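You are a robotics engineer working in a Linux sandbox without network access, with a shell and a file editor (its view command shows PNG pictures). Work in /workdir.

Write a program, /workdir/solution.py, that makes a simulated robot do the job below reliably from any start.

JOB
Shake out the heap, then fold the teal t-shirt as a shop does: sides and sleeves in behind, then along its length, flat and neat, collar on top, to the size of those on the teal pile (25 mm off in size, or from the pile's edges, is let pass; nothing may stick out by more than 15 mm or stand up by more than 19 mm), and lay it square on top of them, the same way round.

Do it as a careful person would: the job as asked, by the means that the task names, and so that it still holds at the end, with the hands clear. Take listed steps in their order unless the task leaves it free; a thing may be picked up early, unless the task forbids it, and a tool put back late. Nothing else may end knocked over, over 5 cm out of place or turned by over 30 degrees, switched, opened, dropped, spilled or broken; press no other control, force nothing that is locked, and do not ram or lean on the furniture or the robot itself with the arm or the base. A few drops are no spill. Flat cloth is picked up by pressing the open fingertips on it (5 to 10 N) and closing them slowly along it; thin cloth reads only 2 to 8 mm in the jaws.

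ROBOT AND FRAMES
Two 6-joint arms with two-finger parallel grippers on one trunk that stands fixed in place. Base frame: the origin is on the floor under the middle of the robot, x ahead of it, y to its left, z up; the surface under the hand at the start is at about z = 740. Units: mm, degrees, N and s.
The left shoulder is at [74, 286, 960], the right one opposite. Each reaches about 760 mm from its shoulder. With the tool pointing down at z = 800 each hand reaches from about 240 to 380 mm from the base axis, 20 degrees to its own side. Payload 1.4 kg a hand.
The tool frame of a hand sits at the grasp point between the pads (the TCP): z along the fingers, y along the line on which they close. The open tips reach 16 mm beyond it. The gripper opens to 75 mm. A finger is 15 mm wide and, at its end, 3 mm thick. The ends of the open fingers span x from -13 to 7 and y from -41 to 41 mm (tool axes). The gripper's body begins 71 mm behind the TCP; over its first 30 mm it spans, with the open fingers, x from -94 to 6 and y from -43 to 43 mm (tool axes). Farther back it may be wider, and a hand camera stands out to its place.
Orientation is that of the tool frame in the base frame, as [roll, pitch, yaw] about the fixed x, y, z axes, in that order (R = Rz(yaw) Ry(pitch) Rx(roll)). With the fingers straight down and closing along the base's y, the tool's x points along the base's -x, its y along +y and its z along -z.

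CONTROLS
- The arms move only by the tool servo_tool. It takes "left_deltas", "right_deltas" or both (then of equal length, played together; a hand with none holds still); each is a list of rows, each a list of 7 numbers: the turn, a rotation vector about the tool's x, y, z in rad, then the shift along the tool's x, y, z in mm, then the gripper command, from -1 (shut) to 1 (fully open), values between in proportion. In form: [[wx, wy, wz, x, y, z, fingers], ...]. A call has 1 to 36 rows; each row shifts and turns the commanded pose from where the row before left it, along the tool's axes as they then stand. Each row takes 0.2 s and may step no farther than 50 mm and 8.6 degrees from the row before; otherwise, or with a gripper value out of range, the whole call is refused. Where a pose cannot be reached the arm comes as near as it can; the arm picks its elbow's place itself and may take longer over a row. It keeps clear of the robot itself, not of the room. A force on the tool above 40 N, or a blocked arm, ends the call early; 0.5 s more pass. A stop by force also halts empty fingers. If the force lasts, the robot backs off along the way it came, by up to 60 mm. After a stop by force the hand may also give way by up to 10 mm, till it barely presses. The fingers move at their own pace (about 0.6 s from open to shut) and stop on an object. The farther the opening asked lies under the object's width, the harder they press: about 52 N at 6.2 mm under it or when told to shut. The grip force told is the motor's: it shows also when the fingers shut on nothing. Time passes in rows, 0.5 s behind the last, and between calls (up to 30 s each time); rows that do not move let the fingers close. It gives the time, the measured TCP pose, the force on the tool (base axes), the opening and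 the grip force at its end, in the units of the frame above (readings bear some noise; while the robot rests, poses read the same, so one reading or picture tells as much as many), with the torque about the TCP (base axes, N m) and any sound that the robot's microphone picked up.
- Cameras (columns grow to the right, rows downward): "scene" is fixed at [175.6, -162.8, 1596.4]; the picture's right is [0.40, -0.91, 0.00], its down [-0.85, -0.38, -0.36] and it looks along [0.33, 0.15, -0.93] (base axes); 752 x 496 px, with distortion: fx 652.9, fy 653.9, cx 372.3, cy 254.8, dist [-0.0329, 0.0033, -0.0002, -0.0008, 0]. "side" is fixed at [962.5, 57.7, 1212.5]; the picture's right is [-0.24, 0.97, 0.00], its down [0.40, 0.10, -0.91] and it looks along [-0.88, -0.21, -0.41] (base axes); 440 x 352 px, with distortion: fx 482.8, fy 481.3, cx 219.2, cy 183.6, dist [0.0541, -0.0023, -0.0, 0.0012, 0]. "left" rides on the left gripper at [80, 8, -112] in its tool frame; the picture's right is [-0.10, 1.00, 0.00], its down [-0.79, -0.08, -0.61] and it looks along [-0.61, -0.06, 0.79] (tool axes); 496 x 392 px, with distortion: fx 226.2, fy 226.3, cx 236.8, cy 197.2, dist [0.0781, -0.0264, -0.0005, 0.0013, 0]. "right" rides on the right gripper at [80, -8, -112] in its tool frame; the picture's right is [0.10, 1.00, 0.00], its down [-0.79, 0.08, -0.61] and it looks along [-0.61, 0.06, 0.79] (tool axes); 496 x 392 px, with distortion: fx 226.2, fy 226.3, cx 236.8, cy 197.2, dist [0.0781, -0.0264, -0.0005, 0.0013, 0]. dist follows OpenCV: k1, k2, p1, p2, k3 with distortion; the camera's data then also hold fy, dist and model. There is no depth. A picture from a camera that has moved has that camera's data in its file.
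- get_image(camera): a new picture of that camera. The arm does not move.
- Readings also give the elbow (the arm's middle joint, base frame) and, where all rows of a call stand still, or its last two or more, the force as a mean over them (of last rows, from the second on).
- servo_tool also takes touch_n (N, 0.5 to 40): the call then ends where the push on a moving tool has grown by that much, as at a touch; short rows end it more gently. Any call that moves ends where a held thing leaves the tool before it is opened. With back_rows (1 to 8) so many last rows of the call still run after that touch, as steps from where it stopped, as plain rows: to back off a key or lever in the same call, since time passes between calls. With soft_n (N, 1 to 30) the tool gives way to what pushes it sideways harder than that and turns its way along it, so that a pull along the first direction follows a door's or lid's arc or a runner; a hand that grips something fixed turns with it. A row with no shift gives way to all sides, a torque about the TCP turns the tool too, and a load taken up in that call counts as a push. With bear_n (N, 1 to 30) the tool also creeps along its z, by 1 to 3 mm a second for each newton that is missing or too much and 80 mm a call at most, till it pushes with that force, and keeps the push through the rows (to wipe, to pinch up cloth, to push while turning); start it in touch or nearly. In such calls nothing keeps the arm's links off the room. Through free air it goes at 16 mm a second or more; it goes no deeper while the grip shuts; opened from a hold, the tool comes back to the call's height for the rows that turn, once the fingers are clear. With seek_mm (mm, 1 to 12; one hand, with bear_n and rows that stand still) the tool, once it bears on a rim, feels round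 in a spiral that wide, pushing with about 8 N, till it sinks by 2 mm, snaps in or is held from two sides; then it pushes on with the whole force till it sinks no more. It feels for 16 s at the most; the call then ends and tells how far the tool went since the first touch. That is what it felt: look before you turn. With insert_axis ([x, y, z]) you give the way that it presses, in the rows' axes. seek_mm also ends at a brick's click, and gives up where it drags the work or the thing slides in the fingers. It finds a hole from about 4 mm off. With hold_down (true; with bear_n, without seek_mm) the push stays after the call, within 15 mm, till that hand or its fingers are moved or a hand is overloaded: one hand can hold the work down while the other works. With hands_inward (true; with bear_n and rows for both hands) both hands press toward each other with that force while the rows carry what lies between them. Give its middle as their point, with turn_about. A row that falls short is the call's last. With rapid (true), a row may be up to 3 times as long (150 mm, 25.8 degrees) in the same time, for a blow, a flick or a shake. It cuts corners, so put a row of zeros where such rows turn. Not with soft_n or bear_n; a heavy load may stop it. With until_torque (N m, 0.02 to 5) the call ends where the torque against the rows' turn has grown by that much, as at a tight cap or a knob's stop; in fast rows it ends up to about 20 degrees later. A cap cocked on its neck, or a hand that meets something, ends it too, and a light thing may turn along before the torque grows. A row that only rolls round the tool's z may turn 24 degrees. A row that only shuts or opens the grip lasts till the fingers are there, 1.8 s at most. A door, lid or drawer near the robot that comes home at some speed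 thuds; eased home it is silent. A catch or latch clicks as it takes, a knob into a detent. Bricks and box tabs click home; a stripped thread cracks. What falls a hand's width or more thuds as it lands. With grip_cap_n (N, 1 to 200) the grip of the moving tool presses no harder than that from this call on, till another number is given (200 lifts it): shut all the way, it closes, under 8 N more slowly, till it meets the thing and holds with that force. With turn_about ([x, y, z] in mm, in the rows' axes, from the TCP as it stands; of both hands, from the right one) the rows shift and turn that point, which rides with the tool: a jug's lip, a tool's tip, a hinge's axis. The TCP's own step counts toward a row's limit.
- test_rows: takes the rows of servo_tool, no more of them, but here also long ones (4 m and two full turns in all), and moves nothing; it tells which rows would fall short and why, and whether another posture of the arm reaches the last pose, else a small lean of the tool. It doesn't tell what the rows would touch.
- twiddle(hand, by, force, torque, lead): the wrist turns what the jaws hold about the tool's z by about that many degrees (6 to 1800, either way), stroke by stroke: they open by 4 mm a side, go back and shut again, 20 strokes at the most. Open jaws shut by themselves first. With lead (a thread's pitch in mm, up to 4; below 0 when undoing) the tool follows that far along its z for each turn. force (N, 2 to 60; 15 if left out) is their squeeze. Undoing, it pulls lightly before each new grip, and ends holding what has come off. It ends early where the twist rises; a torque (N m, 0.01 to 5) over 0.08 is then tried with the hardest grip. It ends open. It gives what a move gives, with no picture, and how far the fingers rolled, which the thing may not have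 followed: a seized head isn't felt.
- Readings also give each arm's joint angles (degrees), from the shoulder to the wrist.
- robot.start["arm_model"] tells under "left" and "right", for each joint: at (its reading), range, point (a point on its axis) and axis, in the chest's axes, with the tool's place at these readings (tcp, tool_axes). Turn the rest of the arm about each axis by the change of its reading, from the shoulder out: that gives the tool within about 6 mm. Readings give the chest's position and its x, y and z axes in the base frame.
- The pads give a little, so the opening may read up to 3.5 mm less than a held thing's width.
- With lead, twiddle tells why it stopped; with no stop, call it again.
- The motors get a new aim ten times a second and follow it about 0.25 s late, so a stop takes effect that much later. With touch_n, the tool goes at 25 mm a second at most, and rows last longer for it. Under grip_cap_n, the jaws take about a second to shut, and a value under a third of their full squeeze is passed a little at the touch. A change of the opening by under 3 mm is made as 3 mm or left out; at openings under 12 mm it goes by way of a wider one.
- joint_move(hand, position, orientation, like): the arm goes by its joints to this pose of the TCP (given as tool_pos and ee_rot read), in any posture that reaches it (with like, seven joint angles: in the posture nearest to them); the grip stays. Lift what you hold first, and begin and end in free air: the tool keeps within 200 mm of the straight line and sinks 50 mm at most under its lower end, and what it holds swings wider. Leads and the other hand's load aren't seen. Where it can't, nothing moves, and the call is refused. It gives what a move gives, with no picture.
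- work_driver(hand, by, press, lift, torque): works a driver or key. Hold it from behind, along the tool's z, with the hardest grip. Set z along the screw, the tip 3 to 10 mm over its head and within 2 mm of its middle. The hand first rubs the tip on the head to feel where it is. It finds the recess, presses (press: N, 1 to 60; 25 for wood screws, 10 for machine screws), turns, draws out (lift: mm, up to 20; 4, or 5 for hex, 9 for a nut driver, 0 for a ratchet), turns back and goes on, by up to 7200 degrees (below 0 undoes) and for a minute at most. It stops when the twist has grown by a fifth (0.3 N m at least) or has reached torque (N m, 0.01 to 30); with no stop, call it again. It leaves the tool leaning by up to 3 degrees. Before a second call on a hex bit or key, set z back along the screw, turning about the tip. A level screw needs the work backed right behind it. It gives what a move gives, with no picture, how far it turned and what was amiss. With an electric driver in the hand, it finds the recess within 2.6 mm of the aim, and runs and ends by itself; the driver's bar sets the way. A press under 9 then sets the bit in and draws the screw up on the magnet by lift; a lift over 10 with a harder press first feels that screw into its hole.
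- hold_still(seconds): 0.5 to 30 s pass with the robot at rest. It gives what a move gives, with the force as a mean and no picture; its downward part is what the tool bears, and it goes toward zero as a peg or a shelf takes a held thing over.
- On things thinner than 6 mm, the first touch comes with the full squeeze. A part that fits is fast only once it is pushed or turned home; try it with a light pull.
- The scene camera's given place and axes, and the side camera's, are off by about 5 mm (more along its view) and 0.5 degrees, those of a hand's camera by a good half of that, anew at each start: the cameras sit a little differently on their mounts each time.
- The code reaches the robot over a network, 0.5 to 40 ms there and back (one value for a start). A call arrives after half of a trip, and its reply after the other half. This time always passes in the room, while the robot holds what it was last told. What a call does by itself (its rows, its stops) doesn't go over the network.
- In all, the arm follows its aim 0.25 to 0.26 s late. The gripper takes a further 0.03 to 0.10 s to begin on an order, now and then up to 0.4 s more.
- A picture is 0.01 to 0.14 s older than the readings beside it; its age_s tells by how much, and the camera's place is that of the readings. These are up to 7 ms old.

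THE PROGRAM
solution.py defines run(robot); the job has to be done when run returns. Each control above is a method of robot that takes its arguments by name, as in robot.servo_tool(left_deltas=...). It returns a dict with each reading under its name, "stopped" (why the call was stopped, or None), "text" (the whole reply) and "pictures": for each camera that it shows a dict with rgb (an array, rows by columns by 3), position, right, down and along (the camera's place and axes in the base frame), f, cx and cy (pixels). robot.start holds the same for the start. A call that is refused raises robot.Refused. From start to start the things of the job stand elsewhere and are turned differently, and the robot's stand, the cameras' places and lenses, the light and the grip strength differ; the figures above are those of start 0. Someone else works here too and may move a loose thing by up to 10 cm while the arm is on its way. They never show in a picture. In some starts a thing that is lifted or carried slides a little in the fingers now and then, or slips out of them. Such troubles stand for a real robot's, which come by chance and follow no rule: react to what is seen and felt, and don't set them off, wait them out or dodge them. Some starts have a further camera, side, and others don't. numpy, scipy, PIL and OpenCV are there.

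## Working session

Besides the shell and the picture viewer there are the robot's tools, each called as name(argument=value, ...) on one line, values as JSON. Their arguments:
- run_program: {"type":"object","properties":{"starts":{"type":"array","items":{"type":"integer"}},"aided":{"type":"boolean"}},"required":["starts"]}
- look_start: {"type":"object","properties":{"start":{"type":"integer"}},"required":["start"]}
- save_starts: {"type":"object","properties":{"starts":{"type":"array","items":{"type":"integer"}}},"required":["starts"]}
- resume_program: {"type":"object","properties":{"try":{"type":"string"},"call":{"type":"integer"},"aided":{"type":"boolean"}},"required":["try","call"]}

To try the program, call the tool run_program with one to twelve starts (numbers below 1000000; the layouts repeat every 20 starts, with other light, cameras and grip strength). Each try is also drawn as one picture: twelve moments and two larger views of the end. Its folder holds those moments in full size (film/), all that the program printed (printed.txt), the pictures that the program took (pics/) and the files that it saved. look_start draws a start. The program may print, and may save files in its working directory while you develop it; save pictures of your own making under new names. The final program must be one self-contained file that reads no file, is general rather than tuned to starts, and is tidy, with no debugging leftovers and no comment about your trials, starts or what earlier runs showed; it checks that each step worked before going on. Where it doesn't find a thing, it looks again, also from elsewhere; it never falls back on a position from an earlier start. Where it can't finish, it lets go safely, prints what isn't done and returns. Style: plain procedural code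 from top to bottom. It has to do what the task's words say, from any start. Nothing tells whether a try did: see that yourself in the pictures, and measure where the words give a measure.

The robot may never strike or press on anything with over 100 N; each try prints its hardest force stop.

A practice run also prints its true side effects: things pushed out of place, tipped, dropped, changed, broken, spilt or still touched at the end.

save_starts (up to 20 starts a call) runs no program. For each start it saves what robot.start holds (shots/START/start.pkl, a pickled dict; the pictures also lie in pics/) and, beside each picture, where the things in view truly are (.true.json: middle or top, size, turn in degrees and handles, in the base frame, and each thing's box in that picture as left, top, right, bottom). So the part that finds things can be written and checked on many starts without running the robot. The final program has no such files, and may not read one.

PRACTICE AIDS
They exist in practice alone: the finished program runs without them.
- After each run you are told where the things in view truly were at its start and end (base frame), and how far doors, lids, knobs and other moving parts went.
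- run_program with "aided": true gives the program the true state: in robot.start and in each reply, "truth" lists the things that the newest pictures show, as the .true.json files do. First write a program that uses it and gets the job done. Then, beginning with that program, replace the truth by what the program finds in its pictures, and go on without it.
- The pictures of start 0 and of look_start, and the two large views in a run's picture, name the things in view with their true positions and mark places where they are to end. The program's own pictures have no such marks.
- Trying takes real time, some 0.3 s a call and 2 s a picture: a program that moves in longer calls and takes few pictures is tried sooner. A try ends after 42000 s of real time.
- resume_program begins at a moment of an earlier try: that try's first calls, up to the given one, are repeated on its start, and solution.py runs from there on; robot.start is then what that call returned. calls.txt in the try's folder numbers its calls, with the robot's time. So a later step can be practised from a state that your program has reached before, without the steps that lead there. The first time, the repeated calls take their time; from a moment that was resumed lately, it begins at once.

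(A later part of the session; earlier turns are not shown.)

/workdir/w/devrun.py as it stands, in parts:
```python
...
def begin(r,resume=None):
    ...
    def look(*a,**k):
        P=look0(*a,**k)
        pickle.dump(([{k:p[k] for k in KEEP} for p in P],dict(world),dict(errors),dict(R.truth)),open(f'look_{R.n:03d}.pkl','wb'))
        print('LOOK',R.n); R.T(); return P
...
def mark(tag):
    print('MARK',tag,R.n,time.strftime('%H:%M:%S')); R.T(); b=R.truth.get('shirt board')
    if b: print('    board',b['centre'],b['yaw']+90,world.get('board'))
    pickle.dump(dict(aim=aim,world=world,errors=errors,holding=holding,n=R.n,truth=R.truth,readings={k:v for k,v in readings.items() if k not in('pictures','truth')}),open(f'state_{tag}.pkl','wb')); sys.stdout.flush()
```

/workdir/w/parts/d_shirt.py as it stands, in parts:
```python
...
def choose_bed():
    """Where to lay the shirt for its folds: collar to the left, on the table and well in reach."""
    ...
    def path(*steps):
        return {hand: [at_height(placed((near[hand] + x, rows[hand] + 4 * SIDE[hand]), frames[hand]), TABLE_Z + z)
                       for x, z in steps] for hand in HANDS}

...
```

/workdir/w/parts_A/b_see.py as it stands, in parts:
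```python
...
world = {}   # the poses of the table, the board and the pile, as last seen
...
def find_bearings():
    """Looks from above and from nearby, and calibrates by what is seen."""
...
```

```bash
cd /workdir; cat w/parts/d_shirt.py; cat w/devrun.py; cat solution.py
```

```text
from c_hands import *
# ---------------------------------------------------------------- the shirt

# The shirt's own frame starts in the middle of its hem; x runs across it and y to the collar.
HALF_OUTLINE = np.array([(230, 0), (230, 415), (262, 398), (358, 520), (326, 557), (290, 588),
                         (207, 645), (91, 704), (79, 722), (20, 705)], float)
OUTLINE = np.vstack([HALF_OUTLINE, HALF_OUTLINE[::-1] * (-1, 1), HALF_OUTLINE[:1]])
FOLD = PILE_SIZE[1] / 2
HEM_FOLD, SHOULDER_FOLD = np.array([FOLD, 0.0]), np.array([FOLD, 678.0])


def largest_patch(field):
    labels, count = ndimage.label(ndimage.binary_opening(field > 0.5, iterations=2))
    sizes = np.bincount(labels.ravel())[1:]
    if not count or sizes.max() * CELL ** 2 < 8000:
        raise Trouble("the shirt is not in sight")
    return ndimage.binary_fill_holes(ndimage.binary_dilation(labels == 1 + sizes.argmax(), iterations=3, mask=field > 0.5))


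def cloth_on_table(pictures, z=TABLE_Z + 3):
    """A map that is 1 on the shirt, 0 on the bare table and nan where neither is seen; and the shirt's cells."""
    field = chart(pictures, "cloth", z, past_pile=True)
    shirt = largest_patch(field)
    return np.where(shirt, np.fmax(field, ndimage.binary_erosion(shirt, iterations=2)), field), shirt


def heap_on_table():
    """The cells that the shirt covers in every view, so that its height adds nothing to its outline."""
    pictures = look()
    views = [in_picture(picture, "cloth", MAP_XY, TABLE_Z + 6) for picture in pictures]
    views.append(np.where(np.abs(MAP_XY[..., 1] + 40) < 240,
                          in_picture(take_picture("scene"), "cloth", MAP_XY, TABLE_Z + 6), np.nan))
    return largest_patch(np.where(inside(MAP_XY, world["board"], BOARD_SIZE, -10), 0, np.fmin.reduce(views)))


def outermost_tip(shirt, origin):
    """The shirt's tip that is farthest from origin: where to pinch it, and the way that it points."""
    points = MAP_XY[shirt]
    tip = points[np.linalg.norm(points - origin, axis=1).argmax()]
    direction = bearing(tip - points[np.linalg.norm(points - tip, axis=1) < 60].mean(0))
    tip = points[np.linalg.norm(points - tip, axis=1) < 25].mean(0)
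    return tip, direction


def across(direction, hand, spot):
    """The heading at which the jaws shut along a direction."""
    outward = bearing(spot - shoulder(hand)[:2]) / 2
    return outward + wrap(2 * (direction + 90 - outward)) / 2


def piece(wanted):
    points, normals = beads(OUTLINE, 8)
    keep = wanted(*points.T)
    return points[keep], normals[keep]


HEM_PIECE = piece(lambda x, y: (x > -90) & (y < 220))
SHOULDER_PIECE = piece(lambda x, y: (x > -100) & (y > 580))
FAR_PIECE = piece(lambda x, y: (x > -100) & (x < 290))
NEAR_SHOULDER_PIECE = piece(lambda x, y: (x < 100) & (y > 580))
NEAR_SLEEVE_PIECE = piece(lambda x, y: (x < 90) & (y > 330))


def fit(field, outline, pose):
    """Settles a piece of the outline on the map; gives its pose and the share of it that fits."""
    pose, off = settle(field, *outline, pose)
    return pose, np.mean(np.abs(off) < 5)


def search(field, outline, turns):
    poses = best_poses(slopes_of(field, 6), *outline, turns)
    return max((fit(field, outline, pose) for pose in poses[:5]), key=lambda found: found[1])


def choose_bed():
    """Where to lay the shirt for its folds: collar to the left, on the table and well in reach."""
    def fits(bed):
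        points = placed([(-FOLD, 0), (-FOLD, 690), (FOLD, 720)], bed)
        return inside(points, world["table"], TABLE_SIZE, 12).all() and points[:2, 0].min() > 240 and points[1, 1] < 410

    return min(filter(fits, np.mgrid[370:520:5, -470:-250:10, -12:13:1].reshape(3, -1).T.astype(float)),
               key=lambda bed: placed((0, 400), bed)[0] - 0.5 * bed[1] + abs(bed[2]))


def board_places(side, turn):
    """Places on the table to which the board can be pushed from where it belongs, the nearest first."""
    for distance in range(0, 520, 10):
        for slant in sorted(np.linspace(-0.9, 0.9, 9) * SLANT, key=abs):
            pose = np.array([*placed(distance * np.array([slant, side]), world["home"]), turn])
            if inside(placed(rectangle(*BOARD_SIZE), pose), world["table"], TABLE_SIZE, -25).all():
                yield pose


def make_room():
    """Slides the board to the right till it is clear of the bed, but still in reach."""
    def effort(pose):
        return (np.linalg.norm(placed((0, -BOARD_SIZE[1] / 2), pose) - shoulder("right")[:2]).clip(570)
                + 0.3 * np.linalg.norm(pose - world["home"]))

    def room(pose):
        return -local(placed(rectangle(*BOARD_SIZE), pose), world["bed"])[:, 1].max()

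    goal = min((pose for pose in board_places(-1, world["bed"][2]) if room(pose) > 50), key=effort)
    move_board(goal, lambda pose: room(pose) > 33)


def bring_board():
    """Slides the board to where both hands can lay the shirt on the pile."""
    def reachable(pose, limit=7):
        return all(awkwardness(hand, at_height(placed((x, 125 * SIDE[hand]), pose), PILE_Z + z),
                               pose[2] + PACKET_HEADINGS[hand], 0.3, PILE_Z) < limit
                   for hand in HANDS for x, z in ((230, 360), (-175, 10)))

    goal = next((pose for pose in board_places(1, world["board"][2]) if pose[0] > 400 and reachable(pose, 5)), None)
    if goal is None:
        raise Trouble("there is no place for the board that both hands reach")
    print("board goal", goal)
    move_board(moved(goal, (0, 15)), reachable)


def lay_down(ends, direction, hanging, headings, height=8, floor=TABLE_Z):
    """Lets the hanging cloth touch down in that direction from the ends and draws it to them, so that it lies flat."""
    out = min(farthest(hand, ends[hand], direction, floor + hanging, hanging + 40, headings[hand]) for hand in HANDS)
    carry({hand: [at_height(ends[hand] + out * unit(direction), floor + hanging)] for hand in HANDS},
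          headings, firmness=0.3)
    carry({hand: [at_height(ends[hand], floor + height + 15), at_height(ends[hand], floor + height)] for hand in HANDS},
          headings, 40, 0.3, floor)


def hold_up(middle, direction, length, z):
    """Raises the cloth between the hands, level and taut; gives its length."""
    line = {hand: middle + SIDE[hand] * length / 2 * unit(direction + 90) for hand in HANDS}
    carry({hand: [at_height(tip_of(hand), max(tip_of(hand)[2], TABLE_Z + 90)), at_height(line[hand], z)]
           for hand in HANDS}, dict.fromkeys(HANDS, direction), 60, 0.3)
    return pull_taut()


def shake_out():
    """Hangs the shirt by a sleeve from the left hand and shakes it; the right hand takes the trailing corner."""
    for _ in range(3):
        shirt = heap_on_table()
        spot, direction = outermost_tip(shirt, MAP_XY[shirt].mean(0))
        hand = "left" if awkwardness("left", at_height(spot, TABLE_Z), across(direction, "left", spot)) < 5 else "right"
        pinch({hand: spot}, {hand: across(direction, hand, spot)})
        if hand == "left":
            break
        carry({hand: [at_height(spot, TABLE_Z + 60), (420, 100, TABLE_Z + 60), (420, 110, TABLE_Z + 15)]}, firmness=0.1)
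        let_go([hand])
        retire([hand])
    sweep({"right": [(-35, -10, 85, 75, 0, 0)]})
    carry({"left": [at_height(spot, 900), (400, -40, 1250), (350, -20, 1490)]}, {"left": -45}, 60, 0.1)
    shake(["left"], (0, 0, -100))
    carry({"left": [(370, -110, 1420), (400, 150, 1370), at_height(placed((20, 725), world["bed"]), 1290)]},
          {"left": 0}, 50, 0.1)
    _, shirt = cloth_on_table([peek("right", (390, -90))])
    spot, direction = outermost_tip(shirt & (MAP_XY[..., 1] < 200), tip_of("left")[:2] + (0, 200))
    pinch({"right": spot}, {"right": across(direction, "right", spot)})


def lay_on_bed(length):
    """Hangs the shirt from the line between the hands and lays that along the near side of the bed."""
    bed = world["bed"]
    length = hold_up(placed((100, 340), bed), bed[2], length, 1290)
    print("line", length)
    shake(HANDS, (0, 0, -60), 1)
    lay_down({hand: placed((-FOLD, 340 + SIDE[hand] * (length + 16) / 2), bed) for hand in HANDS},
             bed[2], 490, dict.fromkeys(HANDS, bed[2]))


def spread_out():
    """From a sleeve and the opposite corner of the hem to a flat shirt, held at its near shoulder."""
    middle = world["bed"][1] + 325
    length = hold_up(np.array([450.0, middle]), 0, np.linalg.norm(tip_of("left") - tip_of("right")), 1290)
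    print("diagonal", length)
    shake(HANDS, (90, 0, 0))
    lay_down({hand: np.array([740, middle - 50 + SIDE[hand] * (length + 16) / 2]) for hand in HANDS},
             180, 450, dict.fromkeys(HANDS, 0), 75)
    let_go(["left"])
    field, _ = cloth_on_table([peek("left", (400, middle + 40))])
    pose, share = search(field, NEAR_SLEEVE_PIECE, range(15, 75, 3))
    print("sleeve", pose, share)
    pose, share = fit(field, NEAR_SHOULDER_PIECE, pose)
    print("shoulder", pose, share)
    if share < 0.5:
        raise Trouble("the shoulder does not lie open")
    pinch({"left": placed(SHOULDER_FOLD * (-1, 1) - (0, 8), pose)}, {"left": pose[2]})
    lay_on_bed(600)


def fold_near_side():
    """Takes the hem where the near fold is to run, and lays the shirt down again with that side under it."""
    bed = world["bed"]
    let_go(["right"])
    field, _ = cloth_on_table([peek("right", placed((x, 30), bed)) for x in (170, -10)])
    pose, share = search(field, HEM_PIECE, bed[2] + np.arange(-24, 25, 3))
    print("hem", pose, share)
    if share < 0.6:
        raise Trouble("the hem does not lie open")
    pinch({"right": placed(HEM_FOLD * (-1, 1) + (0, 6), pose)}, {"right": pose[2]})
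    lay_on_bed(620)
    let_go(HANDS)
    retire(HANDS)


def edge_at(field, pose, start, end, reach=45):
    """How far the cloth's edge lies outside of a line in the frame of pose; outside is on the line's right."""
    points, normals = beads(np.array([start, end], float), 8)
    off = edge_offsets(lambda p: on_map(field, p), placed(points, pose), turned(normals, pose[2]), reach, 0.3)
    if np.isfinite(off).mean() < 0.3:
        raise Trouble("an edge of the shirt is not where it should be")
    return np.nanmedian(off)


def inspect():
    pictures = look()
    field, shirt = cloth_on_table(pictures)
    pose, share = search(field, FAR_PIECE, world["bed"][2] + np.arange(-20, 21, 2))
    hem, hem_share = fit(field, HEM_PIECE, pose)
    top, top_share = fit(field, SHOULDER_PIECE, pose)
    chest = placed(np.mgrid[-70:71:5, 420:561:5].reshape(2, -1).T, top)
    print_share = np.mean(on_map(chart(pictures, "teal", TABLE_Z + 3), chest) < 0.4)
    print("inspect", pose, share, hem, hem_share, top, top_share, "print", print_share)
    if min(hem_share, top_share) < 0.6 or print_share < 0.05:
        raise Trouble("the shirt does not lie flat and face up")
    return field, hem, top


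def fold_far_side():
    """Lifts the far fold line till that side hangs free, and lays it back with the side under it."""
    field, hem, top = inspect()
    frames, rows = {"left": top, "right": hem}, {"left": SHOULDER_FOLD[1] - 8, "right": 6}
    near = {"left": -FOLD - edge_at(field, top, (-FOLD, 620), (-FOLD, 480)),
            "right": -FOLD - edge_at(field, hem, (-FOLD, 200), (-FOLD, 60))}
    print("near", near)
    headings = {hand: frames[hand][2] for hand in HANDS}
    pinch({hand: placed((near[hand] + 2 * FOLD, rows[hand]), frames[hand]) for hand in HANDS}, headings)

    def path(*steps):
        return {hand: [at_height(placed((near[hand] + x, rows[hand] + 4 * SIDE[hand]), frames[hand]), TABLE_Z + z)
                       for x, z in steps] for hand in HANDS}

    carry(path((260, 50), (160, 165), (25, 265)), headings, 40, rest=1)
    carry(path((2 * FOLD - 4, 20), (2 * FOLD, 10)), headings, 25)
    let_go(HANDS)
    retire(HANDS)


STRIP = np.array([(-FOLD, 0), (FOLD, 0), SHOULDER_FOLD, *HALF_OUTLINE[-3:], *HALF_OUTLINE[:-4:-1] * (-1, 1),
                  SHOULDER_FOLD * (-1, 1), (-FOLD, 0)])
CREASE = 350.0
PACKET_HEADINGS = {"left": -90, "right": 80}


def fold_length():
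    """Lifts the strip by its middle, turns it collar forward and lays it down doubled."""
    field, _ = cloth_on_table(look(), TABLE_Z + 7)
    pose, share = search(field, beads(STRIP, 8), world["bed"][2] + np.arange(-14, 15, 2))
    print("strip", pose, share, [(round(edge_at(field, pose, (-FOLD, y + 60), (-FOLD, y))),
                                  round(edge_at(field, pose, (FOLD, y), (FOLD, y + 60)))) for y in range(10, 620, 100)],
          edge_at(field, pose, (-100, 0), (100, 0)), edge_at(field, pose, (25, 705), (-25, 705)))
    near = -FOLD - edge_at(field, pose, (-FOLD, CREASE + 40), (-FOLD, CREASE - 40))
    far = FOLD + edge_at(field, pose, (FOLD, CREASE - 40), (FOLD, CREASE + 40))
    pinch({"left": placed((near + 18, CREASE), pose), "right": placed((far - 18, CREASE), pose)},
          {"left": pose[2], "right": pose[2] + 10})
    half = (far - near) / 2 - 18 + 6
    carry({hand: [at_height(placed(((near + far) / 2 - SIDE[hand] * half, CREASE), pose), TABLE_Z + 400)]
           for hand in HANDS}, pace=35, firmness=0.3)
    place = np.array([*placed((-90, 0), world["bed"] * (1, 0, 1)) + (0, 110), min(world["table"][2] / 2, 0)])
    place[0] = 350
    middles = np.linspace(placed(((near + far) / 2, CREASE), pose), placed((150, 0), place), 5)[1:]
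    turns = np.linspace(pose[2] + 90, place[2], 5)[1:]
    headings = {"left": place[2] - 90, "right": place[2] - 80}
    carry({hand: [at_height(middle + SIDE[hand] * half * unit(turn + 90), TABLE_Z + 400)
                  for middle, turn in zip(middles, turns)] for hand in HANDS}, headings, 35, 0.3)
    lay_down({hand: placed((0, SIDE[hand] * half), place) for hand in HANDS}, place[2], 370, headings, 15)
    let_go(HANDS)
    retire(HANDS)


def find_packet(pictures):
    field, _ = cloth_on_table(pictures, TABLE_Z + 14)
    pose, share = search(field, beads(rectangle(*PILE_SIZE), 8), range(-24, 25, 2))
    corners = rectangle(*PILE_SIZE)
    edges = [edge_at(field, pose, a, b) for a, b in zip(corners, corners[1:])]
    print("packet", pose, share, edges)
    return pose, edges


def stack():
    """Takes the folded shirt by its fold and lays it on the pile."""
    pictures = look()
    find_board(pictures)
    pose, (right, far, left, near) = find_packet(pictures)
    sides = {"left": FOLD + left - 22, "right": -FOLD - right + 22}
    pinch({hand: placed((-PILE_SIZE[0] / 2 - near + 14, sides[hand]), pose) for hand in HANDS},
          {hand: pose[2] + PACKET_HEADINGS[hand] for hand in HANDS}, 0.6)
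    half = (sides["left"] - sides["right"]) / 2 + 6
    carry({hand: [at_height(placed((x, (left - right) / 2 + SIDE[hand] * half), pose), TABLE_Z + z)
                  for x, z in ((-165, 50), (100, 380), (100, 450))] for hand in HANDS}, pace=35, firmness=0.3)
    pile = moved(world["board"], (-8, 4)) + (0, 0, 1)
    lay_down({hand: placed((-PILE_SIZE[0] / 2 + 14, SIDE[hand] * half), pile) for hand in HANDS}, pile[2], 390,
             {hand: pile[2] + PACKET_HEADINGS[hand] for hand in HANDS}, 15, PILE_Z)
    let_go(HANDS, PILE_Z)
    retire(HANDS)


def put_board_back():
    home = world["home"]
    move_board(home, lambda pose: abs(local(home[:2], pose)[1]) < 15)
import sys,os,pickle,time,traceback,glob
sys.path.insert(0,'/workdir/w'); sys.path.insert(0,'/workdir/w/parts')
import numpy as np, devlog, importlib
import a_motion as c
np.set_printoptions(precision=1,suppress=True,linewidth=200,legacy='1.25')
MODS=[importlib.import_module(os.path.basename(f)[:-3]) for f in sorted(glob.glob('/workdir/w/parts/?_*.py'))]
def setall(name,v):
    for m in MODS:
        if hasattr(m,name): setattr(m,name,v)
from b_see import *
KEEP=('rgb','position','right','down','along','f','fy','cx','cy','dist','camera','joints')
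R=None
def begin(r,resume=None):
    global R
    devlog.quiet(); R=devlog.Tap(r,c); setall('robot',R); readings.update(r.start)
    look0=MODS[1].look
    def look(*a,**k):
        P=look0(*a,**k)
        pickle.dump(([{k:p[k] for k in KEEP} for p in P],dict(world),dict(errors),dict(R.truth)),open(f'look_{R.n:03d}.pkl','wb'))
        print('LOOK',R.n); R.T(); return P
    setall('look',look)
    peek0=MODS[2].peek
    def peek(*a,**k):
        p=peek0(*a,**k)
        pickle.dump(([{k:p[k] for k in KEEP}],dict(world),dict(errors),dict(R.truth)),open(f'look_{R.n:03d}.pkl','wb'))
        print('PEEK',R.n); R.T(); return p
    setall('peek',peek)
    cal0=MODS[1].calibrate
    def calibrate(high,low):
        pickle.dump(([{k:p[k] for k in KEEP} for p in high],[{k:p[k] for k in KEEP} for p in low],dict(R.truth)),open('cal.pkl','wb')); cal0(high,low)
        b=R.truth.get('shirt board'); print('CAL',world,errors,b and world['board']-[*b['centre'][:2],b['yaw']+90])
    setall('calibrate',calibrate)
    if resume:
        S=pickle.load(open(resume,'rb')); aim.update(S['aim']); world.update(S['world']); errors.update(S['errors']); holding.update(S['holding']); R.n=S['n']; R.truth.update(S['truth']); readings.update(S['readings'])
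        return R
    for h in HANDS: aim[h]=[None,None,1.0]; adopt_measured(h)
    sweep({h:[joints_for(h,at_height(aim[h][0],max(aim[h][0][2],1000)),aim[h][1]),REST[h]] for h in HANDS},grip=-1)
    return R
def mark(tag):
    print('MARK',tag,R.n,time.strftime('%H:%M:%S')); R.T(); b=R.truth.get('shirt board')
    if b: print('    board',b['centre'],b['yaw']+90,world.get('board'))
    pickle.dump(dict(aim=aim,world=world,errors=errors,holding=holding,n=R.n,truth=R.truth,readings={k:v for k,v in readings.items() if k not in('pictures','truth')}),open(f'state_{tag}.pkl','wb')); sys.stdout.flush()
import sys; sys.path.insert(0,'/workdir/w')
import devrun; from devrun import mark
from d_shirt import *
import d_shirt as d, traceback
def run(r):
    devrun.begin(r)
    try:
        find_bearings(); world['home']=world['board']; world['bed']=choose_bed(); print(world['bed']); mark('cal')
        make_room(); mark('room')
        shake_out(); mark('shaken')
        spread_out(); mark('spread')
        for k in range(2):
            seen=inspect()
            turn_over(seen); mark('turned%d'%k)
            if seen['face up']: break
        inspect(); mark('end')
    except Exception: traceback.print_exc(file=sys.stdout)
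```

```bash
cd /workdir; cat > solution.py <<'EOF'
import sys; sys.path.insert(0,'/workdir/w')
import devrun; from devrun import mark
from d_shirt import *
import d_shirt as d, traceback
def run(r):
    devrun.begin(r)
    try:
        find_bearings(); world['home']=world['board']; world['bed']=choose_bed(); print(world['bed']); mark('cal')
        for step in (make_room, shake_out, spread_out, fold_near_side, fold_far_side, fold_length, bring_board, stack, put_board_back):
            step(); mark(step.__name__)
        d.look()
    except Exception: traceback.print_exc(file=sys.stdout)
EOF
cat w/devlog.py; cat w/vl.py; cat w/t_fake.py; ls runs; ls start0/pics; ls shots | head -30
```

```text
import time,sys,os,numpy as np,json
class Tap:
    """logs every call of the robot"""
    def __init__(s,robot,core):
        s.r=robot; s.core=core; s.start=robot.start; s.Refused=robot.Refused; s.n=0; s.truth={}; s.note(robot.start); s.picn=0
    def note(s,r):
        for t in r.get('truth',[]) or []:
            k=t['name']
            if k.startswith('folded'): k='pile' if t['centre'][2]>768 else 'pile2'
            s.truth[k]=t
    def T(s):
        t=s.truth.get('teal t-shirt')
        if t: print('    T',[[int(v) for v in c] for c in t['own_corners']],'neck',[int(v) for v in t['neck']],'open',t['lies_open'],'top',t['top_z'])
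    def __getattr__(s,name):
        f=getattr(s.r,name)
        def call(**k):
            t0=time.time(); r=f(**k); s.note(r)
            if name!='test_rows': s.n+=1
            if 'time_s' in r and name not in('get_image','test_rows'):
                n=len(k.get('left_deltas') or k.get('right_deltas') or [])
                o=f"#{s.n} {time.time()-t0:.0f}r {r['time_s']}s {n}{'R' if k.get('rapid') else ''} {r['stopped'] or ''}"
                for h in ('left','right'):
                    if h+'_deltas' in k or name!='servo_tool':
                        p=np.array(r[h+'_tool_pos']); g=lambda v:','.join('%.0f'%x for x in v)
                        o+=f" |{h[0]} {g(p)} e{g(p-s.core.aim[h][0])} F{g(r[h+'_contact_force'])} w{r[h+'_grip_width']}"
                for l in r['text'].split('\n'):
                    if 'out of reach' in l or 'sound' in l or 'heard' in l: o+='\n   !! '+l[:250]
                print(o); sys.stdout.flush()
            return r
        return call
def startno(): return int(os.getcwd().split('start')[-1].split('_')[0])
def quiet(): sys.stdout=open('log.txt','w')
import sys,pickle; sys.path.insert(0,'/workdir/w'); sys.path.insert(0,'/workdir/w/parts')
import numpy as np, cv2, glob, importlib, os
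for f in sorted(glob.glob('/workdir/w/parts/?_*.py')): exec('from %s import *'%os.path.basename(f)[:-3])
np.set_printoptions(precision=1,suppress=True,linewidth=200,legacy='1.25')
def load(path):
    P,w,e,t=pickle.load(open(path,'rb')); world.update(w); errors.update(e)
    return [prepare(p,p['camera'],p['joints']) for p in P],t
def px(p,s=1): # map image: x up, y left
    c=(np.asarray(p,float)[...,:2]-MAP_ORIGIN)/CELL
    return np.stack([(MAP_XY.shape[1]-1-c[...,1])*s,(MAP_XY.shape[0]-1-c[...,0])*s],-1)
def img(field,s=1):
    f=np.asarray(field,np.float32)
    if f.ndim==2: f=np.dstack([f]*3)
    bad=np.isnan(f).any(2); a=(np.nan_to_num(f).clip(0,1)*255).astype(np.uint8); a[bad]=(90,0,90)
    a=np.ascontiguousarray(a[::-1,::-1]); return cv2.resize(a,None,fx=s,fy=s,interpolation=cv2.INTER_CUBIC) if s!=1 else a
def colour(P,z=743,s=1,gain=1.5): return img(chart(P,'colour',z).clip(0,9)**0.7*gain*0.7,s)
def line(a,pts,c=(255,0,0),s=1,closed=False): cv2.polylines(a,[(px(pts,s)*8+(s-1)*4).round().astype(np.int32)],closed,c,1,cv2.LINE_AA,3)
def dot(a,p,c=(255,0,0),s=1,r=3): cv2.circle(a,tuple((px(p,s)+(s-1)/2).round().astype(int)),r,c,1)
def crop(a,x0,x1,y0,y1,s=1):
    (u0,v0),(u1,v1)=px([(x1,y1),(x0,y0)],s).astype(int); return a[max(v0,0):v1,max(u0,0):u1]
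def truthdots(a,t,s=1):
    sh=t.get('teal t-shirt')
    if sh and 'own_corners' in sh:
        for p in sh['own_corners']: dot(a,p,(255,255,0),s)
def save(name,rows):
    if isinstance(rows,np.ndarray): rows=[[rows]]
    R=[np.hstack([np.pad(a,((0,max(b.shape[0] for b in r)-a.shape[0]),(0,4),(0,0))) for a in r]) for r in rows]
    W=max(r.shape[1] for r in R); A=np.vstack([np.pad(r,((0,4),(0,W-r.shape[1]),(0,0))) for r in R])
    cv2.imwrite('/workdir/w/'+name,A[...,::-1])
import sys; sys.path.insert(0,'/workdir/w')
import devrun,devlog,fake,pickle,time,traceback
from d_shirt import *
import d_shirt as d, c_hands as ch, a_motion as am
devlog.quiet=lambda:None
V='-v' in sys.argv
for s in [int(a) for a in sys.argv[1:] if a!='-v']:
    F=fake.Fake(); holding.clear()
    devrun.setall('robot',devlog.Tap(F,am) if V else F); readings.update(F.start)
    for h in HANDS: aim[h]=[None,None,1.0]; adopt_measured(h)
    W,E=pickle.load(open(f'/workdir/w/cal_{s}.pkl','rb')); world.update(W); errors.update(E); world['home']=world['board']
    devrun.setall('take_picture',lambda c:None); devrun.setall('find_board',lambda p:None)
    def mb(g,good): world['board']=g
    d.move_board=mb
    world['bed']=bed=choose_bed(); print('==',s,world['table'],bed)
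    d.heap_on_table=lambda:np.ones(MAP_XY.shape[:2],bool); d.cloth_on_table=lambda *a:(None,np.ones(MAP_XY.shape[:2],bool))
    d.outermost_tip=lambda s,o:(np.array([380,-30.]),-90) if holding else (np.array([400,0.]),-150)
    d.fit=lambda f,o,p:(p,1); d.edge_at=lambda *a:0; d.inspect=lambda:(None,bed,bed)
    def srch(f,o,t):
        if o is NEAR_SLEEVE_PIECE: F.L=660; return np.array([*(np.array([390,bed[1]+400])-turned((-143,678),42)),42]),1
        return (bed,1) if len(o[0])!=len(beads(rectangle(*PILE_SIZE),8)[0]) else (np.array([520,100,0.]),1)
    d.search=srch; F.L=770
    try:
        for f in (make_room,shake_out,spread_out,fold_near_side,fold_far_side,fold_length,bring_board,stack):
            t0=time.time(); t=F.t; f(); print(' ',f.__name__,round(time.time()-t0,1),round(F.t-t),world['board'] if 'o' in f.__name__[-4:] else '')
    except Trouble: print(traceback.format_exc()[-900:])
003_start3
004_start3
005_start0
005_start13
005_start19
005_start3
005_start4
005_start7
006_start11
006_start13
006_start23
006_start3
006_start31
006_start43
006_start63
006_start73
007_start3
007_start31
007_start51
007_start71
008_start31
009_start20
009_start21
009_start22
009_start24
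009_start25
009_start27
009_start29
009_start32
009_start33
009_start34
009_start38
009_start39
010_start22
010_start27
010_start32
010_start38
011_start20
011_start27
011_start32
011_start33
012_start27
013_start27
014_start20
014_start25
014_start27
014_start32
014_start33
014_start39
015_start20
015_start27
015_start32
015_start33
000_left.json
000_left.png
000_right.json
000_right.png
000_scene.json
000_scene.png
000_side.json
000_side.png
0
1
10
11
12
13
14
15
16
17
18
19
2
3
4
5
6
7
8
9
```

View /workdir/start0/pics/000_scene.png

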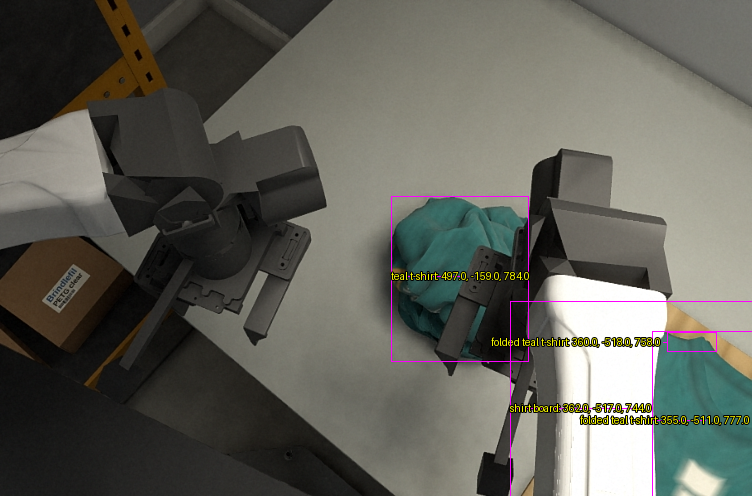

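run_program(starts=[20,27,32,33], aided=true)

```text
start 20: the program ran to its end; ended at 105 s after 78 calls; force stops 0; side effects: shirt board was pushed out of place; shop shirt is still touched; picture: runs/016_start20/film.png
truly, at the start (base frame, mm): teal t-shirt middle [497.0, -159.0, 784.0], its own corners (two of the hem, then the upper outer ends) [[482.0, -252.0, 744.0], [482.0, -144.0, 742.0], [599.0, -268.0, 752.0], [422.0, -211.0, 741.0]], the middle of its top edge [556.0, -61.0, 745.0], 12% lying open; folded teal t-shirt middle [355.0, -511.0, 777.0], turned -103.0 degrees; folded teal t-shirt middle [360.0, -518.0, 758.0], turned -105.0 degrees; shirt board middle [362.0, -517.0, 744.0], turned -104.0 degrees
truly, at the end (base frame, mm): teal t-shirt middle [518.0, -77.0, 1137.0], its own corners (two of the hem, then the upper outer ends) [[483.0, -485.0, 1286.0], [596.0, -168.0, 1012.0], [508.0, 264.0, 1284.0], [485.0, -199.0, 840.0]], the middle of its top edge [571.0, 123.0, 1003.0], 18% lying open
truly, parts that move: smoked cupboard door turns from 0 (shut) to 110 (open) degrees: 0 at the start, 0 to 0 on the way, 0 at the end

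start 27: the program ran to its end; ended at 108 s after 78 calls; force stops 0; side effects: shirt board was pushed out of place; shop shirt is still touched; picture: runs/016_start27/film.png
truly, at the start (base frame, mm): teal t-shirt middle [453.0, -151.0, 784.0], its own corners (two of the hem, then the upper outer ends) [[442.0, -245.0, 744.0], [436.0, -137.0, 742.0], [560.0, -254.0, 752.0], [381.0, -207.0, 741.0]], the middle of its top edge [505.0, -50.0, 745.0], 12% lying open; folded teal t-shirt middle [326.0, -578.0, 777.0], turned -88.0 degrees; folded teal t-shirt middle [333.0, -583.0, 758.0], turned -90.0 degrees; shirt board middle [335.0, -582.0, 744.0], turned -89.0 degrees
truly, at the end (base frame, mm): teal t-shirt middle [523.0, -104.0, 1146.0], its own corners (two of the hem, then the upper outer ends) [[499.0, -498.0, 1249.0], [601.0, -183.0, 1030.0], [488.0, 253.0, 1285.0], [516.0, -252.0, 860.0]], the middle of its top edge [550.0, 89.0, 995.0], 18% lying open
truly, parts that move: smoked cupboard door turns from 0 (shut) to 110 (open) degrees: 0 at the start, 0 to 0 on the way, 0 at the end

start 32: the program ran to its end; ended at 99 s after 69 calls; force stops 0; side effects: shirt board was pushed out of place; shop shirt is still touched; picture: runs/016_start32/film.png
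truly, at the start (base frame, mm): teal t-shirt middle [468.0, 49.0, 784.0], its own corners (two of the hem, then the upper outer ends) [[500.0, -40.0, 744.0], [448.0, 55.0, 742.0], [610.0, 3.0, 752.0], [428.0, -33.0, 741.0]], the middle of its top edge [472.0, 163.0, 745.0], 12% lying open
truly, at the end (base frame, mm): teal t-shirt middle [369.0, 390.0, 917.0], its own corners (two of the hem, then the upper outer ends) [[396.0, 223.0, 747.0], [355.0, 430.0, 758.0], [417.0, 466.0, 1303.0], [445.0, 345.0, 744.0]], the middle of its top edge [438.0, 407.0, 967.0], 13% lying open

start 33: the program ran to its end; ended at 87 s after 64 calls; force stops 0; side effects: shirt board was pushed out of place; shop shirt is still touched; picture: runs/016_start33/film.png
truly, at the start (base frame, mm): teal t-shirt middle [526.0, 46.0, 784.0], its own corners (two of the hem, then the upper outer ends) [[502.0, 137.0, 744.0], [546.0, 39.0, 742.0], [388.0, 103.0, 752.0], [573.0, 125.0, 741.0]], the middle of its top edge [514.0, -67.0, 745.0], 12% lying open
truly, at the end (base frame, mm): teal t-shirt middle [425.0, 411.0, 936.0], its own corners (two of the hem, then the upper outer ends) [[343.0, 317.0, 742.0], [385.0, 378.0, 783.0], [384.0, 441.0, 1277.0], [466.0, 275.0, 742.0]], the middle of its top edge [343.0, 457.0, 997.0], 11% lying open
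```

```bash
cd /workdir/runs; for s in 20 27 32 33; do echo "=== $s"; sed -n '/MARK make_room/,$p' 016_start$s/log.txt | cut -c1-220; done
```

```text
=== 20
MARK make_room 34 20:56:46
    T [[482, -252, 744], [482, -144, 742], [599, -268, 752], [422, -211, 741]] neck [556, -61, 745] open 0.12 top 884.0
    board [335.0, -639.0, 744.0] -12.0 [ 334.4 -638.8  -11.8]
#35 2r 47.1s 9R  |l 468,168,1033 e-3,-1,-1 F-2,-1,-1 w0.0 |r 352,-116,1101 e0,-1,1 F-1,-1,0 w0.0
#38 3r 50.8s 15R  |l 373,87,1200 e4,-3,-5 F-1,3,-4 w0.0 |r 443,-522,1088 e-2,-2,0 F-2,-0,-2 w0.0
#41 2r 53.3s 8R  |l 336,261,1112 e2,-1,1 F-1,-0,-3 w0.0 |r 337,-303,1110 e-0,-3,-1 F-1,-1,-1 w0.0
LOOK 41
    T [[482, -252, 744], [482, -144, 742], [599, -268, 752], [422, -211, 741]] neck [556, -61, 745] open 0.12 top 884.0
#43 2r 55.3s 6R  |r 606,-255,828 e2,1,12 F1,-0,1 w52.4
#44 5r 56.3s 2  |r 605,-256,774 e1,-1,10 F-2,1,2 w52.4
#45 12r 57.5s 3  |r 614,-252,757 e12,3,32 F-4,-1,7 w52.5
#46 22r 59.0s 1  |r 618,-252,756 e15,3,31 F-1,0,5 w3.3
#47 51r 62.2s 13  |r 424,104,779 e3,1,16 F0,-0,1 w3.3
#48 14r 63.1s 1  |r 424,103,776 e3,-0,13 F-1,-2,0 w30.3
#49 21r 64.7s 5  |r 424,100,943 e3,-3,-5 F5,5,2 w30.3
#50 8r 66.8s 8R  |r 346,-303,1110 e9,-3,-1 F1,1,2 w30.3
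#51 3r 69.2s 9R  |l 470,169,1036 e-1,0,2 F1,-0,0 w0.0 |r 351,-114,1101 e0,1,1 F0,0,1 w0.0
#54 6r 72.8s 15R  |l 372,88,1199 e2,-2,-6 F0,0,-1 w0.0 |r 440,-521,1090 e-4,-1,3 F-3,1,-3 w0.0
#57 4r 75.1s 8R  |l 335,260,1112 e1,-2,0 F2,-1,2 w0.0 |r 338,-303,1112 e1,-3,0 F2,-1,3 w0.0
LOOK 57
    T [[499, -228, 743], [462, -118, 741], [428, 114, 771], [429, -203, 741]] neck [386, 37, 743] open 0.16 top 844.0
#59 3r 76.9s 5R  |l 433,117,827 e-1,-1,5 F0,-0,2 w52.1
#60 17r 77.8s 2  |l 434,116,778 e1,-2,8 F-0,-0,1 w52.1
#61 30r 79.0s 3  |l 437,114,760 e5,-6,23 F-2,1,8 w52.0
#62 34r 79.9s 1  |l 442,110,760 e10,-9,23 F-1,1,7 w3.8
#63 32r 80.8s 2R  |r 281,-467,1111 e-6,-8,-0 F0,1,-1 w0.0
#64 108r 84.4s 15R  |l 349,-20,1475 e4,-4,-11 F-0,-2,3 w3.7
#65 87r 87.5s 8R  |l 350,-21,1477 e5,-4,-9 F-0,2,-2 w3.7
#66 51r 90.6s 13  |l 499,285,1282 e1,-2,-12 F-1,0,-2 w3.7
#67 26r 92.4s 6R  |r 330,-88,1050 e-4,3,10 F-2,-2,-2 w0.0
PEEK 68
    T [[367, 7, 742], [420, 222, 776], [493, 283, 1276], [492, 131, 752]] neck [506, 207, 973] open 0.13 top 1303.0
#69 19r 93.9s 4R  |r 373,15,829 e3,0,9 F-1,1,-0 w52.1
#70 15r 94.8s 2  |r 373,16,778 e2,1,10 F0,1,1 w52.1
#71 17r 96.0s 3  |r 377,23,761 e8,9,27 F-1,-2,8 w52.0
#72 23r 97.3s 1  |r 382,31,761 e13,17,27 F-1,-1,8 w3.0
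MARK shake_out 72 21:07:11
    T [[382, 33, 744], [421, 221, 776], [493, 283, 1276], [492, 131, 752]] neck [507, 206, 973] open 0.13 top 1303.0
    board [335.0, -639.0, 744.0] -12.0 [ 334.4 -638.8  -11.8]
#73 49r 100.6s 13R  |l 445,207,1289 e2,-7,-7 F0,-0,-2 w3.6 |r 434,-424,1286 e-7,4,-4 F-1,3,-5 w2.8
#74 16r 101.3s 1  |l 444,228,1289 e0,-6,-7 F2,-2,1 w3.6 |r 436,-443,1286 e-5,5,-4 F-1,2,-3 w2.8
#75 11r 102.1s 1  |l 445,245,1288 e1,-9,-8 F1,-3,2 w3.7 |r 439,-462,1282 e-2,5,-7 F2,-1,3 w2.8
#76 9r 102.9s 1  |l 444,260,1287 e0,-12,-9 F0,-2,2 w3.7 |r 436,-474,1290 e-5,11,0 F-1,3,-4 w2.8
#77 6r 103.6s 1  |l 445,270,1287 e1,-15,-9 F1,-2,1 w3.7 |r 438,-482,1288 e-3,16,-1 F-2,4,-5 w2.8
diagonal 748.1740141862654
#78 8r 104.5s 8R  |l 514,268,1290 e71,-18,-6 F-2,-2,-2 w3.7 |r 474,-484,1288 e33,14,-1 F-1,2,-1 w2.8
   !! left hand out of reach, approached as far as the arm can: row 1 (row 1: the arm can't take that pose from this posture; short by 21.0 mm and 0.0 degrees)
   !! right hand out of reach, approached as far as the arm can: row 1 (row 1: the arm can't take that pose from this posture; short by 54.0 mm and 0.0 degrees)
Traceback (most recent call last):
  File "solution.py", line 10, in run
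    step(); mark(step.__name__)
    ~~~~^^
  File "/workdir/w/parts/d_shirt.py", line 175, in spread_out
    shake(HANDS, (90, 0, 0))
    ~~~~~^^^^^^^^^^^^^^^^^^^
  File "/workdir/w/parts/c_hands.py", line 157, in shake
    play({hand: [(aim[hand][0] + np.array(stroke) * out, aim[hand][1]) for out in (1, 1, 0, 0) * times]
    ~~~~^^^^^^^^^^^^^^^^^^^^^^^^^^^^^^^^^^^^^^^^^^^^^^^^^^^^^^^^^^^^^^^^^^^^^^^^^^^^^^^^^^^^^^^^^^^^^^^
  File "/workdir/w/parts/a_motion.py", line 144, in play
    raise Trouble(reply["stopped"] or "an arm fell short of its aim")
a_motion.Trouble: an arm fell short of its aim
=== 27
MARK make_room 34 20:56:42
    T [[442, -245, 744], [436, -137, 742], [560, -254, 752], [381, -207, 741]] neck [505, -50, 745] open 0.12 top 884.0
    board [327.0, -633.0, 744.0] 0.0 [ 323.1 -630.6   -0. ]
#35 2r 45.7s 9R  |l 466,168,1036 e-4,-1,2 F-3,0,-1 w0.0 |r 349,-113,1103 e-2,2,3 F1,0,1 w0.0
#38 3r 49.5s 15R  |l 373,90,1202 e3,-0,-3 F0,-1,-1 w0.0 |r 443,-521,1091 e-2,-1,4 F-4,0,-3 w0.0
#41 2r 51.7s 8R  |l 335,261,1112 e1,-1,1 F1,-0,-0 w0.0 |r 334,-304,1111 e-3,-4,0 F-0,0,-1 w0.0
LOOK 41
    T [[442, -245, 744], [436, -137, 742], [560, -254, 752], [381, -207, 741]] neck [505, -50, 745] open 0.12 top 884.0
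#43 2r 53.6s 6R  |r 562,-238,840 e2,-4,10 F1,-0,2 w52.2
#44 4r 54.5s 2  |r 561,-238,786 e1,-3,8 F3,0,-0 w52.2
#45 11r 55.6s 3  |r 564,-235,765 e5,-3,24 F-1,-1,9 w52.2
#46 15r 57.0s 1  |r 569,-232,765 e10,0,24 F-2,0,4 w3.2
#47 46r 60.1s 13  |r 407,118,779 e1,-3,4 F-3,-4,1 w3.2
#48 13r 61.1s 1  |r 409,121,779 e3,-1,4 F-3,-3,1 w30.0
#49 21r 62.6s 5  |r 404,118,956 e0,-0,-7 F3,4,2 w30.0
#50 12r 64.7s 8R  |r 342,-298,1114 e5,2,2 F2,-0,1 w30.0
#51 3r 67.0s 9R  |l 469,167,1035 e-2,-2,2 F-4,-1,-1 w0.0 |r 350,-114,1104 e-1,1,4 F-1,-1,-1 w0.0
#54 4r 70.7s 15R  |l 370,87,1202 e1,-3,-2 F2,-2,1 w0.0 |r 444,-520,1092 e-0,-0,4 F-3,1,-2 w0.0
#57 3r 72.9s 8R  |l 336,260,1112 e2,-1,1 F2,-1,3 w0.0 |r 337,-303,1113 e-0,-3,2 F0,0,1 w0.0
LOOK 57
    T [[448, -242, 742], [431, -121, 741], [413, 115, 770], [384, -207, 741]] neck [409, 37, 742] open 0.16 top 849.0
#59 2r 74.6s 5R  |l 415,121,827 e2,-1,4 F1,0,-0 w52.8
#60 10r 75.5s 2  |l 415,122,776 e3,-1,6 F-0,-0,0 w52.8
#61 30r 76.7s 3  |l 418,118,758 e7,-5,20 F-0,1,8 w52.8
#62 69r 78.8s 1  |l 424,112,758 e14,-11,20 F-0,0,7 w3.6
#63 27r 79.7s 2R  |r 290,-462,1115 e3,-3,4 F-1,-1,-2 w0.0
#64 114r 83.3s 15R  |l 345,-19,1479 e3,-3,-8 F-1,2,-5 w3.6
#65 77r 86.1s 8R  |l 339,-14,1480 e-2,2,-8 F0,1,-3 w3.6
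#66 53r 89.3s 13  |l 421,291,1287 e1,-4,-10 F2,-0,4 w3.6
#67 31r 91.0s 6R  |r 323,-73,1053 e-1,4,3 F-2,-2,-2 w0.0
PEEK 68
    T [[273, 47, 748], [497, 204, 774], [422, 290, 1278], [507, 97, 741]] neck [383, 219, 956] open 0.15 top 1304.0
#69 31r 92.7s 5R  |r 308,99,833 e2,2,3 F1,2,2 w52.4
#70 17r 93.6s 2  |r 308,100,785 e3,3,6 F-1,0,0 w52.4
#71 21r 94.7s 3  |r 309,106,770 e6,11,25 F0,-2,8 w52.2
#72 95r 100.2s 1  |r 314,114,772 e11,19,28 F0,0,7 w4.4
MARK shake_out 72 21:08:48
    T [[317, 73, 742], [496, 204, 773], [422, 289, 1278], [507, 98, 741]] neck [381, 221, 956] open 0.15 top 1304.0
    board [327.0, -633.0, 744.0] 0.0 [ 323.1 -630.6   -0. ]
#73 38r 103.6s 14R  |l 441,197,1294 e-1,-4,-3 F-2,2,-5 w3.6 |r 422,-416,1310 e-3,2,-6 F1,0,1 w2.2
#74 12r 104.3s 1  |l 444,215,1288 e2,-8,-9 F0,-1,-0 w3.6 |r 425,-438,1305 e3,2,-11 F1,0,0 w2.2
#75 12r 105.1s 1  |l 442,234,1291 e0,-9,-7 F2,-3,2 w3.6 |r 420,-454,1315 e-2,6,-0 F-1,3,-4 w2.2
#76 14r 106.0s 1  |l 443,248,1290 e1,-13,-8 F0,-2,-1 w3.6 |r 422,-468,1309 e1,9,-6 F2,0,4 w2.2
#77 12r 106.8s 1  |l 443,259,1291 e1,-15,-7 F1,-4,2 w3.6 |r 419,-475,1313 e-2,16,-1 F-0,5,-4 w2.2
diagonal 728.3557904531162
#78 14r 107.7s 8R  |l 488,257,1293 e46,-18,-5 F-0,-4,-2 w3.6 |r 484,-477,1309 e63,14,-6 F-1,2,-3 w2.2
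   !! left hand out of reach, approached as far as the arm can: row 1 (row 1: the arm can't take that pose from this posture; short by 43.0 mm and 0.0 degrees)
   !! right hand out of reach, approached as far as the arm can: row 1 (row 1: the arm can't take that pose from this posture; short by 22.0 mm and 0.0 degrees)
Traceback (most recent call last):
  File "solution.py", line 10, in run
    step(); mark(step.__name__)
    ~~~~^^
  File "/workdir/w/parts/d_shirt.py", line 175, in spread_out
    shake(HANDS, (90, 0, 0))
    ~~~~~^^^^^^^^^^^^^^^^^^^
  File "/workdir/w/parts/c_hands.py", line 157, in shake
    play({hand: [(aim[hand][0] + np.array(stroke) * out, aim[hand][1]) for out in (1, 1, 0, 0) * times]
    ~~~~^^^^^^^^^^^^^^^^^^^^^^^^^^^^^^^^^^^^^^^^^^^^^^^^^^^^^^^^^^^^^^^^^^^^^^^^^^^^^^^^^^^^^^^^^^^^^^^
  File "/workdir/w/parts/a_motion.py", line 144, in play
    raise Trouble(reply["stopped"] or "an arm fell short of its aim")
a_motion.Trouble: an arm fell short of its aim
=== 32
MARK make_room 46 20:57:01
    T [[500, -40, 744], [448, 55, 742], [610, 3, 752], [428, -33, 741]] neck [472, 163, 745] open 0.12 top 884.0
    board [525.0, -476.0, 744.0] 11.0 [ 522.6 -476.7   11.1]
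#47 2r 63.0s 9R  |l 469,168,1036 e-2,-1,2 F-2,-0,-2 w0.0 |r 352,-115,1102 e0,-0,2 F0,0,2 w0.0
#50 3r 66.7s 15R  |l 372,86,1201 e2,-4,-4 F0,-0,-1 w0.0 |r 443,-520,1090 e-1,0,3 F-4,1,-3 w0.0
#53 2r 68.9s 8R  |l 335,260,1112 e1,-1,1 F1,-0,2 w0.0 |r 338,-303,1113 e1,-3,2 F-0,-1,-1 w0.0
LOOK 53
    T [[500, -40, 744], [448, 55, 742], [610, 3, 752], [428, -33, 741]] neck [472, 163, 745] open 0.12 top 884.0
#55 2r 71.0s 7R  |l 608,28,838 e3,1,14 F-4,1,1 w52.5
#56 5r 72.0s 2  |l 607,29,783 e2,2,9 F0,0,1 w52.5
#57 15r 73.1s 3  |l 615,20,768 e12,-5,37 F-4,3,6 w52.6
#58 37r 75.4s 1  |l 619,15,767 e15,-10,36 F3,-0,5 w4.0
#59 16r 76.3s 2R  |r 286,-458,1110 e-1,0,-1 F-1,2,-3 w0.0
#60 66r 80.3s 16R  |l 329,-18,1494 e3,-7,-11 F0,0,-1 w3.9
#61 74r 83.3s 8R  |l 326,-15,1498 e0,-4,-7 F0,2,-3 w3.9
#62 100r 87.3s 16  |l 385,463,1306 e1,-2,-3 F-0,-2,-6 w3.9
#63 40r 89.0s 6R  |r 329,-100,1040 e-1,0,0 F-1,-3,-2 w0.0
PEEK 64
    T [[396, 224, 742], [355, 429, 758], [417, 466, 1303], [445, 345, 744]] neck [439, 407, 967] open 0.14 top 1309.0
#65 48r 91.1s 7R  |r 370,166,827 e4,0,6 F1,1,1 w52.6
#66 23r 92.0s 2  |r 371,167,777 e4,1,8 F0,-0,1 w52.6
#67 25r 93.2s 3  |r 371,174,760 e8,10,31 F2,0,4 w52.6
#68 107r 98.7s 1  |r 370,178,760 e7,13,30 F-2,-1,5 w7.2
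MARK shake_out 68 21:06:31
    T [[396, 223, 747], [355, 430, 758], [417, 466, 1303], [445, 345, 744]] neck [438, 407, 967] open 0.13 top 1309.0
    board [525.0, -476.0, 744.0] 11.0 [ 522.6 -476.7   11.1]
Traceback (most recent call last):
  File "solution.py", line 10, in run
    step(); mark(step.__name__)
    ~~~~^^
  File "/workdir/w/parts/d_shirt.py", line 173, in spread_out
    length = hold_up(np.array([450.0, middle]), 0, np.linalg.norm(tip_of("left") - tip_of("right")), 1290)
  File "/workdir/w/parts/d_shirt.py", line 133, in hold_up
    carry({hand: [at_height(tip_of(hand), max(tip_of(hand)[2], TABLE_Z + 90)), at_height(line[hand], z)]
    ~~~~~^^^^^^^^^^^^^^^^^^^^^^^^^^^^^^^^^^^^^^^^^^^^^^^^^^^^^^^^^^^^^^^^^^^^^^^^^^^^^^^^^^^^^^^^^^^^^^^
  File "/workdir/w/parts/c_hands.py", line 78, in carry
    play(poses, grip)
    ~~~~^^^^^^^^^^^^^
  File "/workdir/w/parts/a_motion.py", line 138, in play
    reply = robot.servo_tool(rapid=rapid, **deltas)
  File "/workdir/w/devlog.py", line 17, in call
    t0=time.time(); r=f(**k); s.note(r)
                      ~^^^^^
Refused: row 1 steps farther than a row can; nothing moved
=== 33
MARK make_room 46 20:57:01
    T [[502, 137, 744], [546, 39, 742], [388, 103, 752], [573, 125, 741]] neck [514, -67, 745] open 0.12 top 884.0
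    board [552.0, -482.0, 744.0] 10.0 [ 550.1 -482.4   10.4]
#47 2r 62.5s 9R  |l 469,167,1037 e-2,-2,3 F-1,-1,-1 w0.0 |r 350,-117,1100 e-1,-2,0 F1,2,2 w0.0
#50 3r 66.2s 15R  |l 371,88,1202 e1,-2,-3 F-0,-0,1 w0.0 |r 444,-520,1091 e-0,0,4 F-3,0,-2 w0.0
#53 2r 68.4s 8R  |l 336,260,1112 e1,-1,1 F1,-1,0 w0.0 |r 338,-302,1111 e1,-2,-0 F-0,0,-1 w0.0
LOOK 53
    T [[502, 137, 744], [546, 39, 742], [388, 103, 752], [573, 125, 741]] neck [514, -67, 745] open 0.12 top 884.0
#55 3r 70.7s 8R  |l 396,78,831 e4,-1,7 F-1,0,0 w52.8
#56 5r 71.6s 2  |l 396,78,781 e4,-2,8 F0,-0,1 w52.8
#57 14r 72.7s 3  |l 397,77,760 e8,-5,20 F-0,-2,8 w52.4
#58 21r 74.1s 1  |l 407,73,761 e18,-9,20 F0,1,6 w3.6
#59 14r 75.0s 2R  |r 289,-459,1112 e2,0,1 F1,-0,2 w0.0
#60 52r 78.6s 15R  |l 360,-25,1469 e3,-7,-13 F-0,0,-3 w3.6
#61 51r 81.1s 8R  |l 357,-23,1478 e-0,-5,-4 F-1,0,-0 w3.6
#62 105r 84.9s 16  |l 400,444,1290 e-2,-4,-3 F1,1,2 w3.2
#63 59r 86.8s 6R  |r 326,-88,1044 e-2,1,0 F-2,-1,-3 w0.0
PEEK 64
    T [[343, 317, 742], [385, 378, 783], [384, 441, 1277], [466, 275, 742]] neck [343, 457, 997] open 0.11 top 1315.0
Traceback (most recent call last):
  File "solution.py", line 10, in run
    step(); mark(step.__name__)
    ~~~~^^
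  File "/workdir/w/parts/d_shirt.py", line 156, in shake_out
    spot, direction = outermost_tip(shirt & (MAP_XY[..., 1] < 200), tip_of("left")[:2] + (0, 200))
                      ~~~~~~~~~~~~~^^^^^^^^^^^^^^^^^^^^^^^^^^^^^^^^^^^^^^^^^^^^^^^^^^^^^^^^^^^^^^^
  File "/workdir/w/parts/d_shirt.py", line 39, in outermost_tip
    tip = points[np.linalg.norm(points - origin, axis=1).argmax()]
                 ~~~~~~~~~~~~~~~~~~~~~~~~~~~~~~~~~~~~~~~~~~~~~~^^
ValueError: attempt to get argmax of an empty sequence
```

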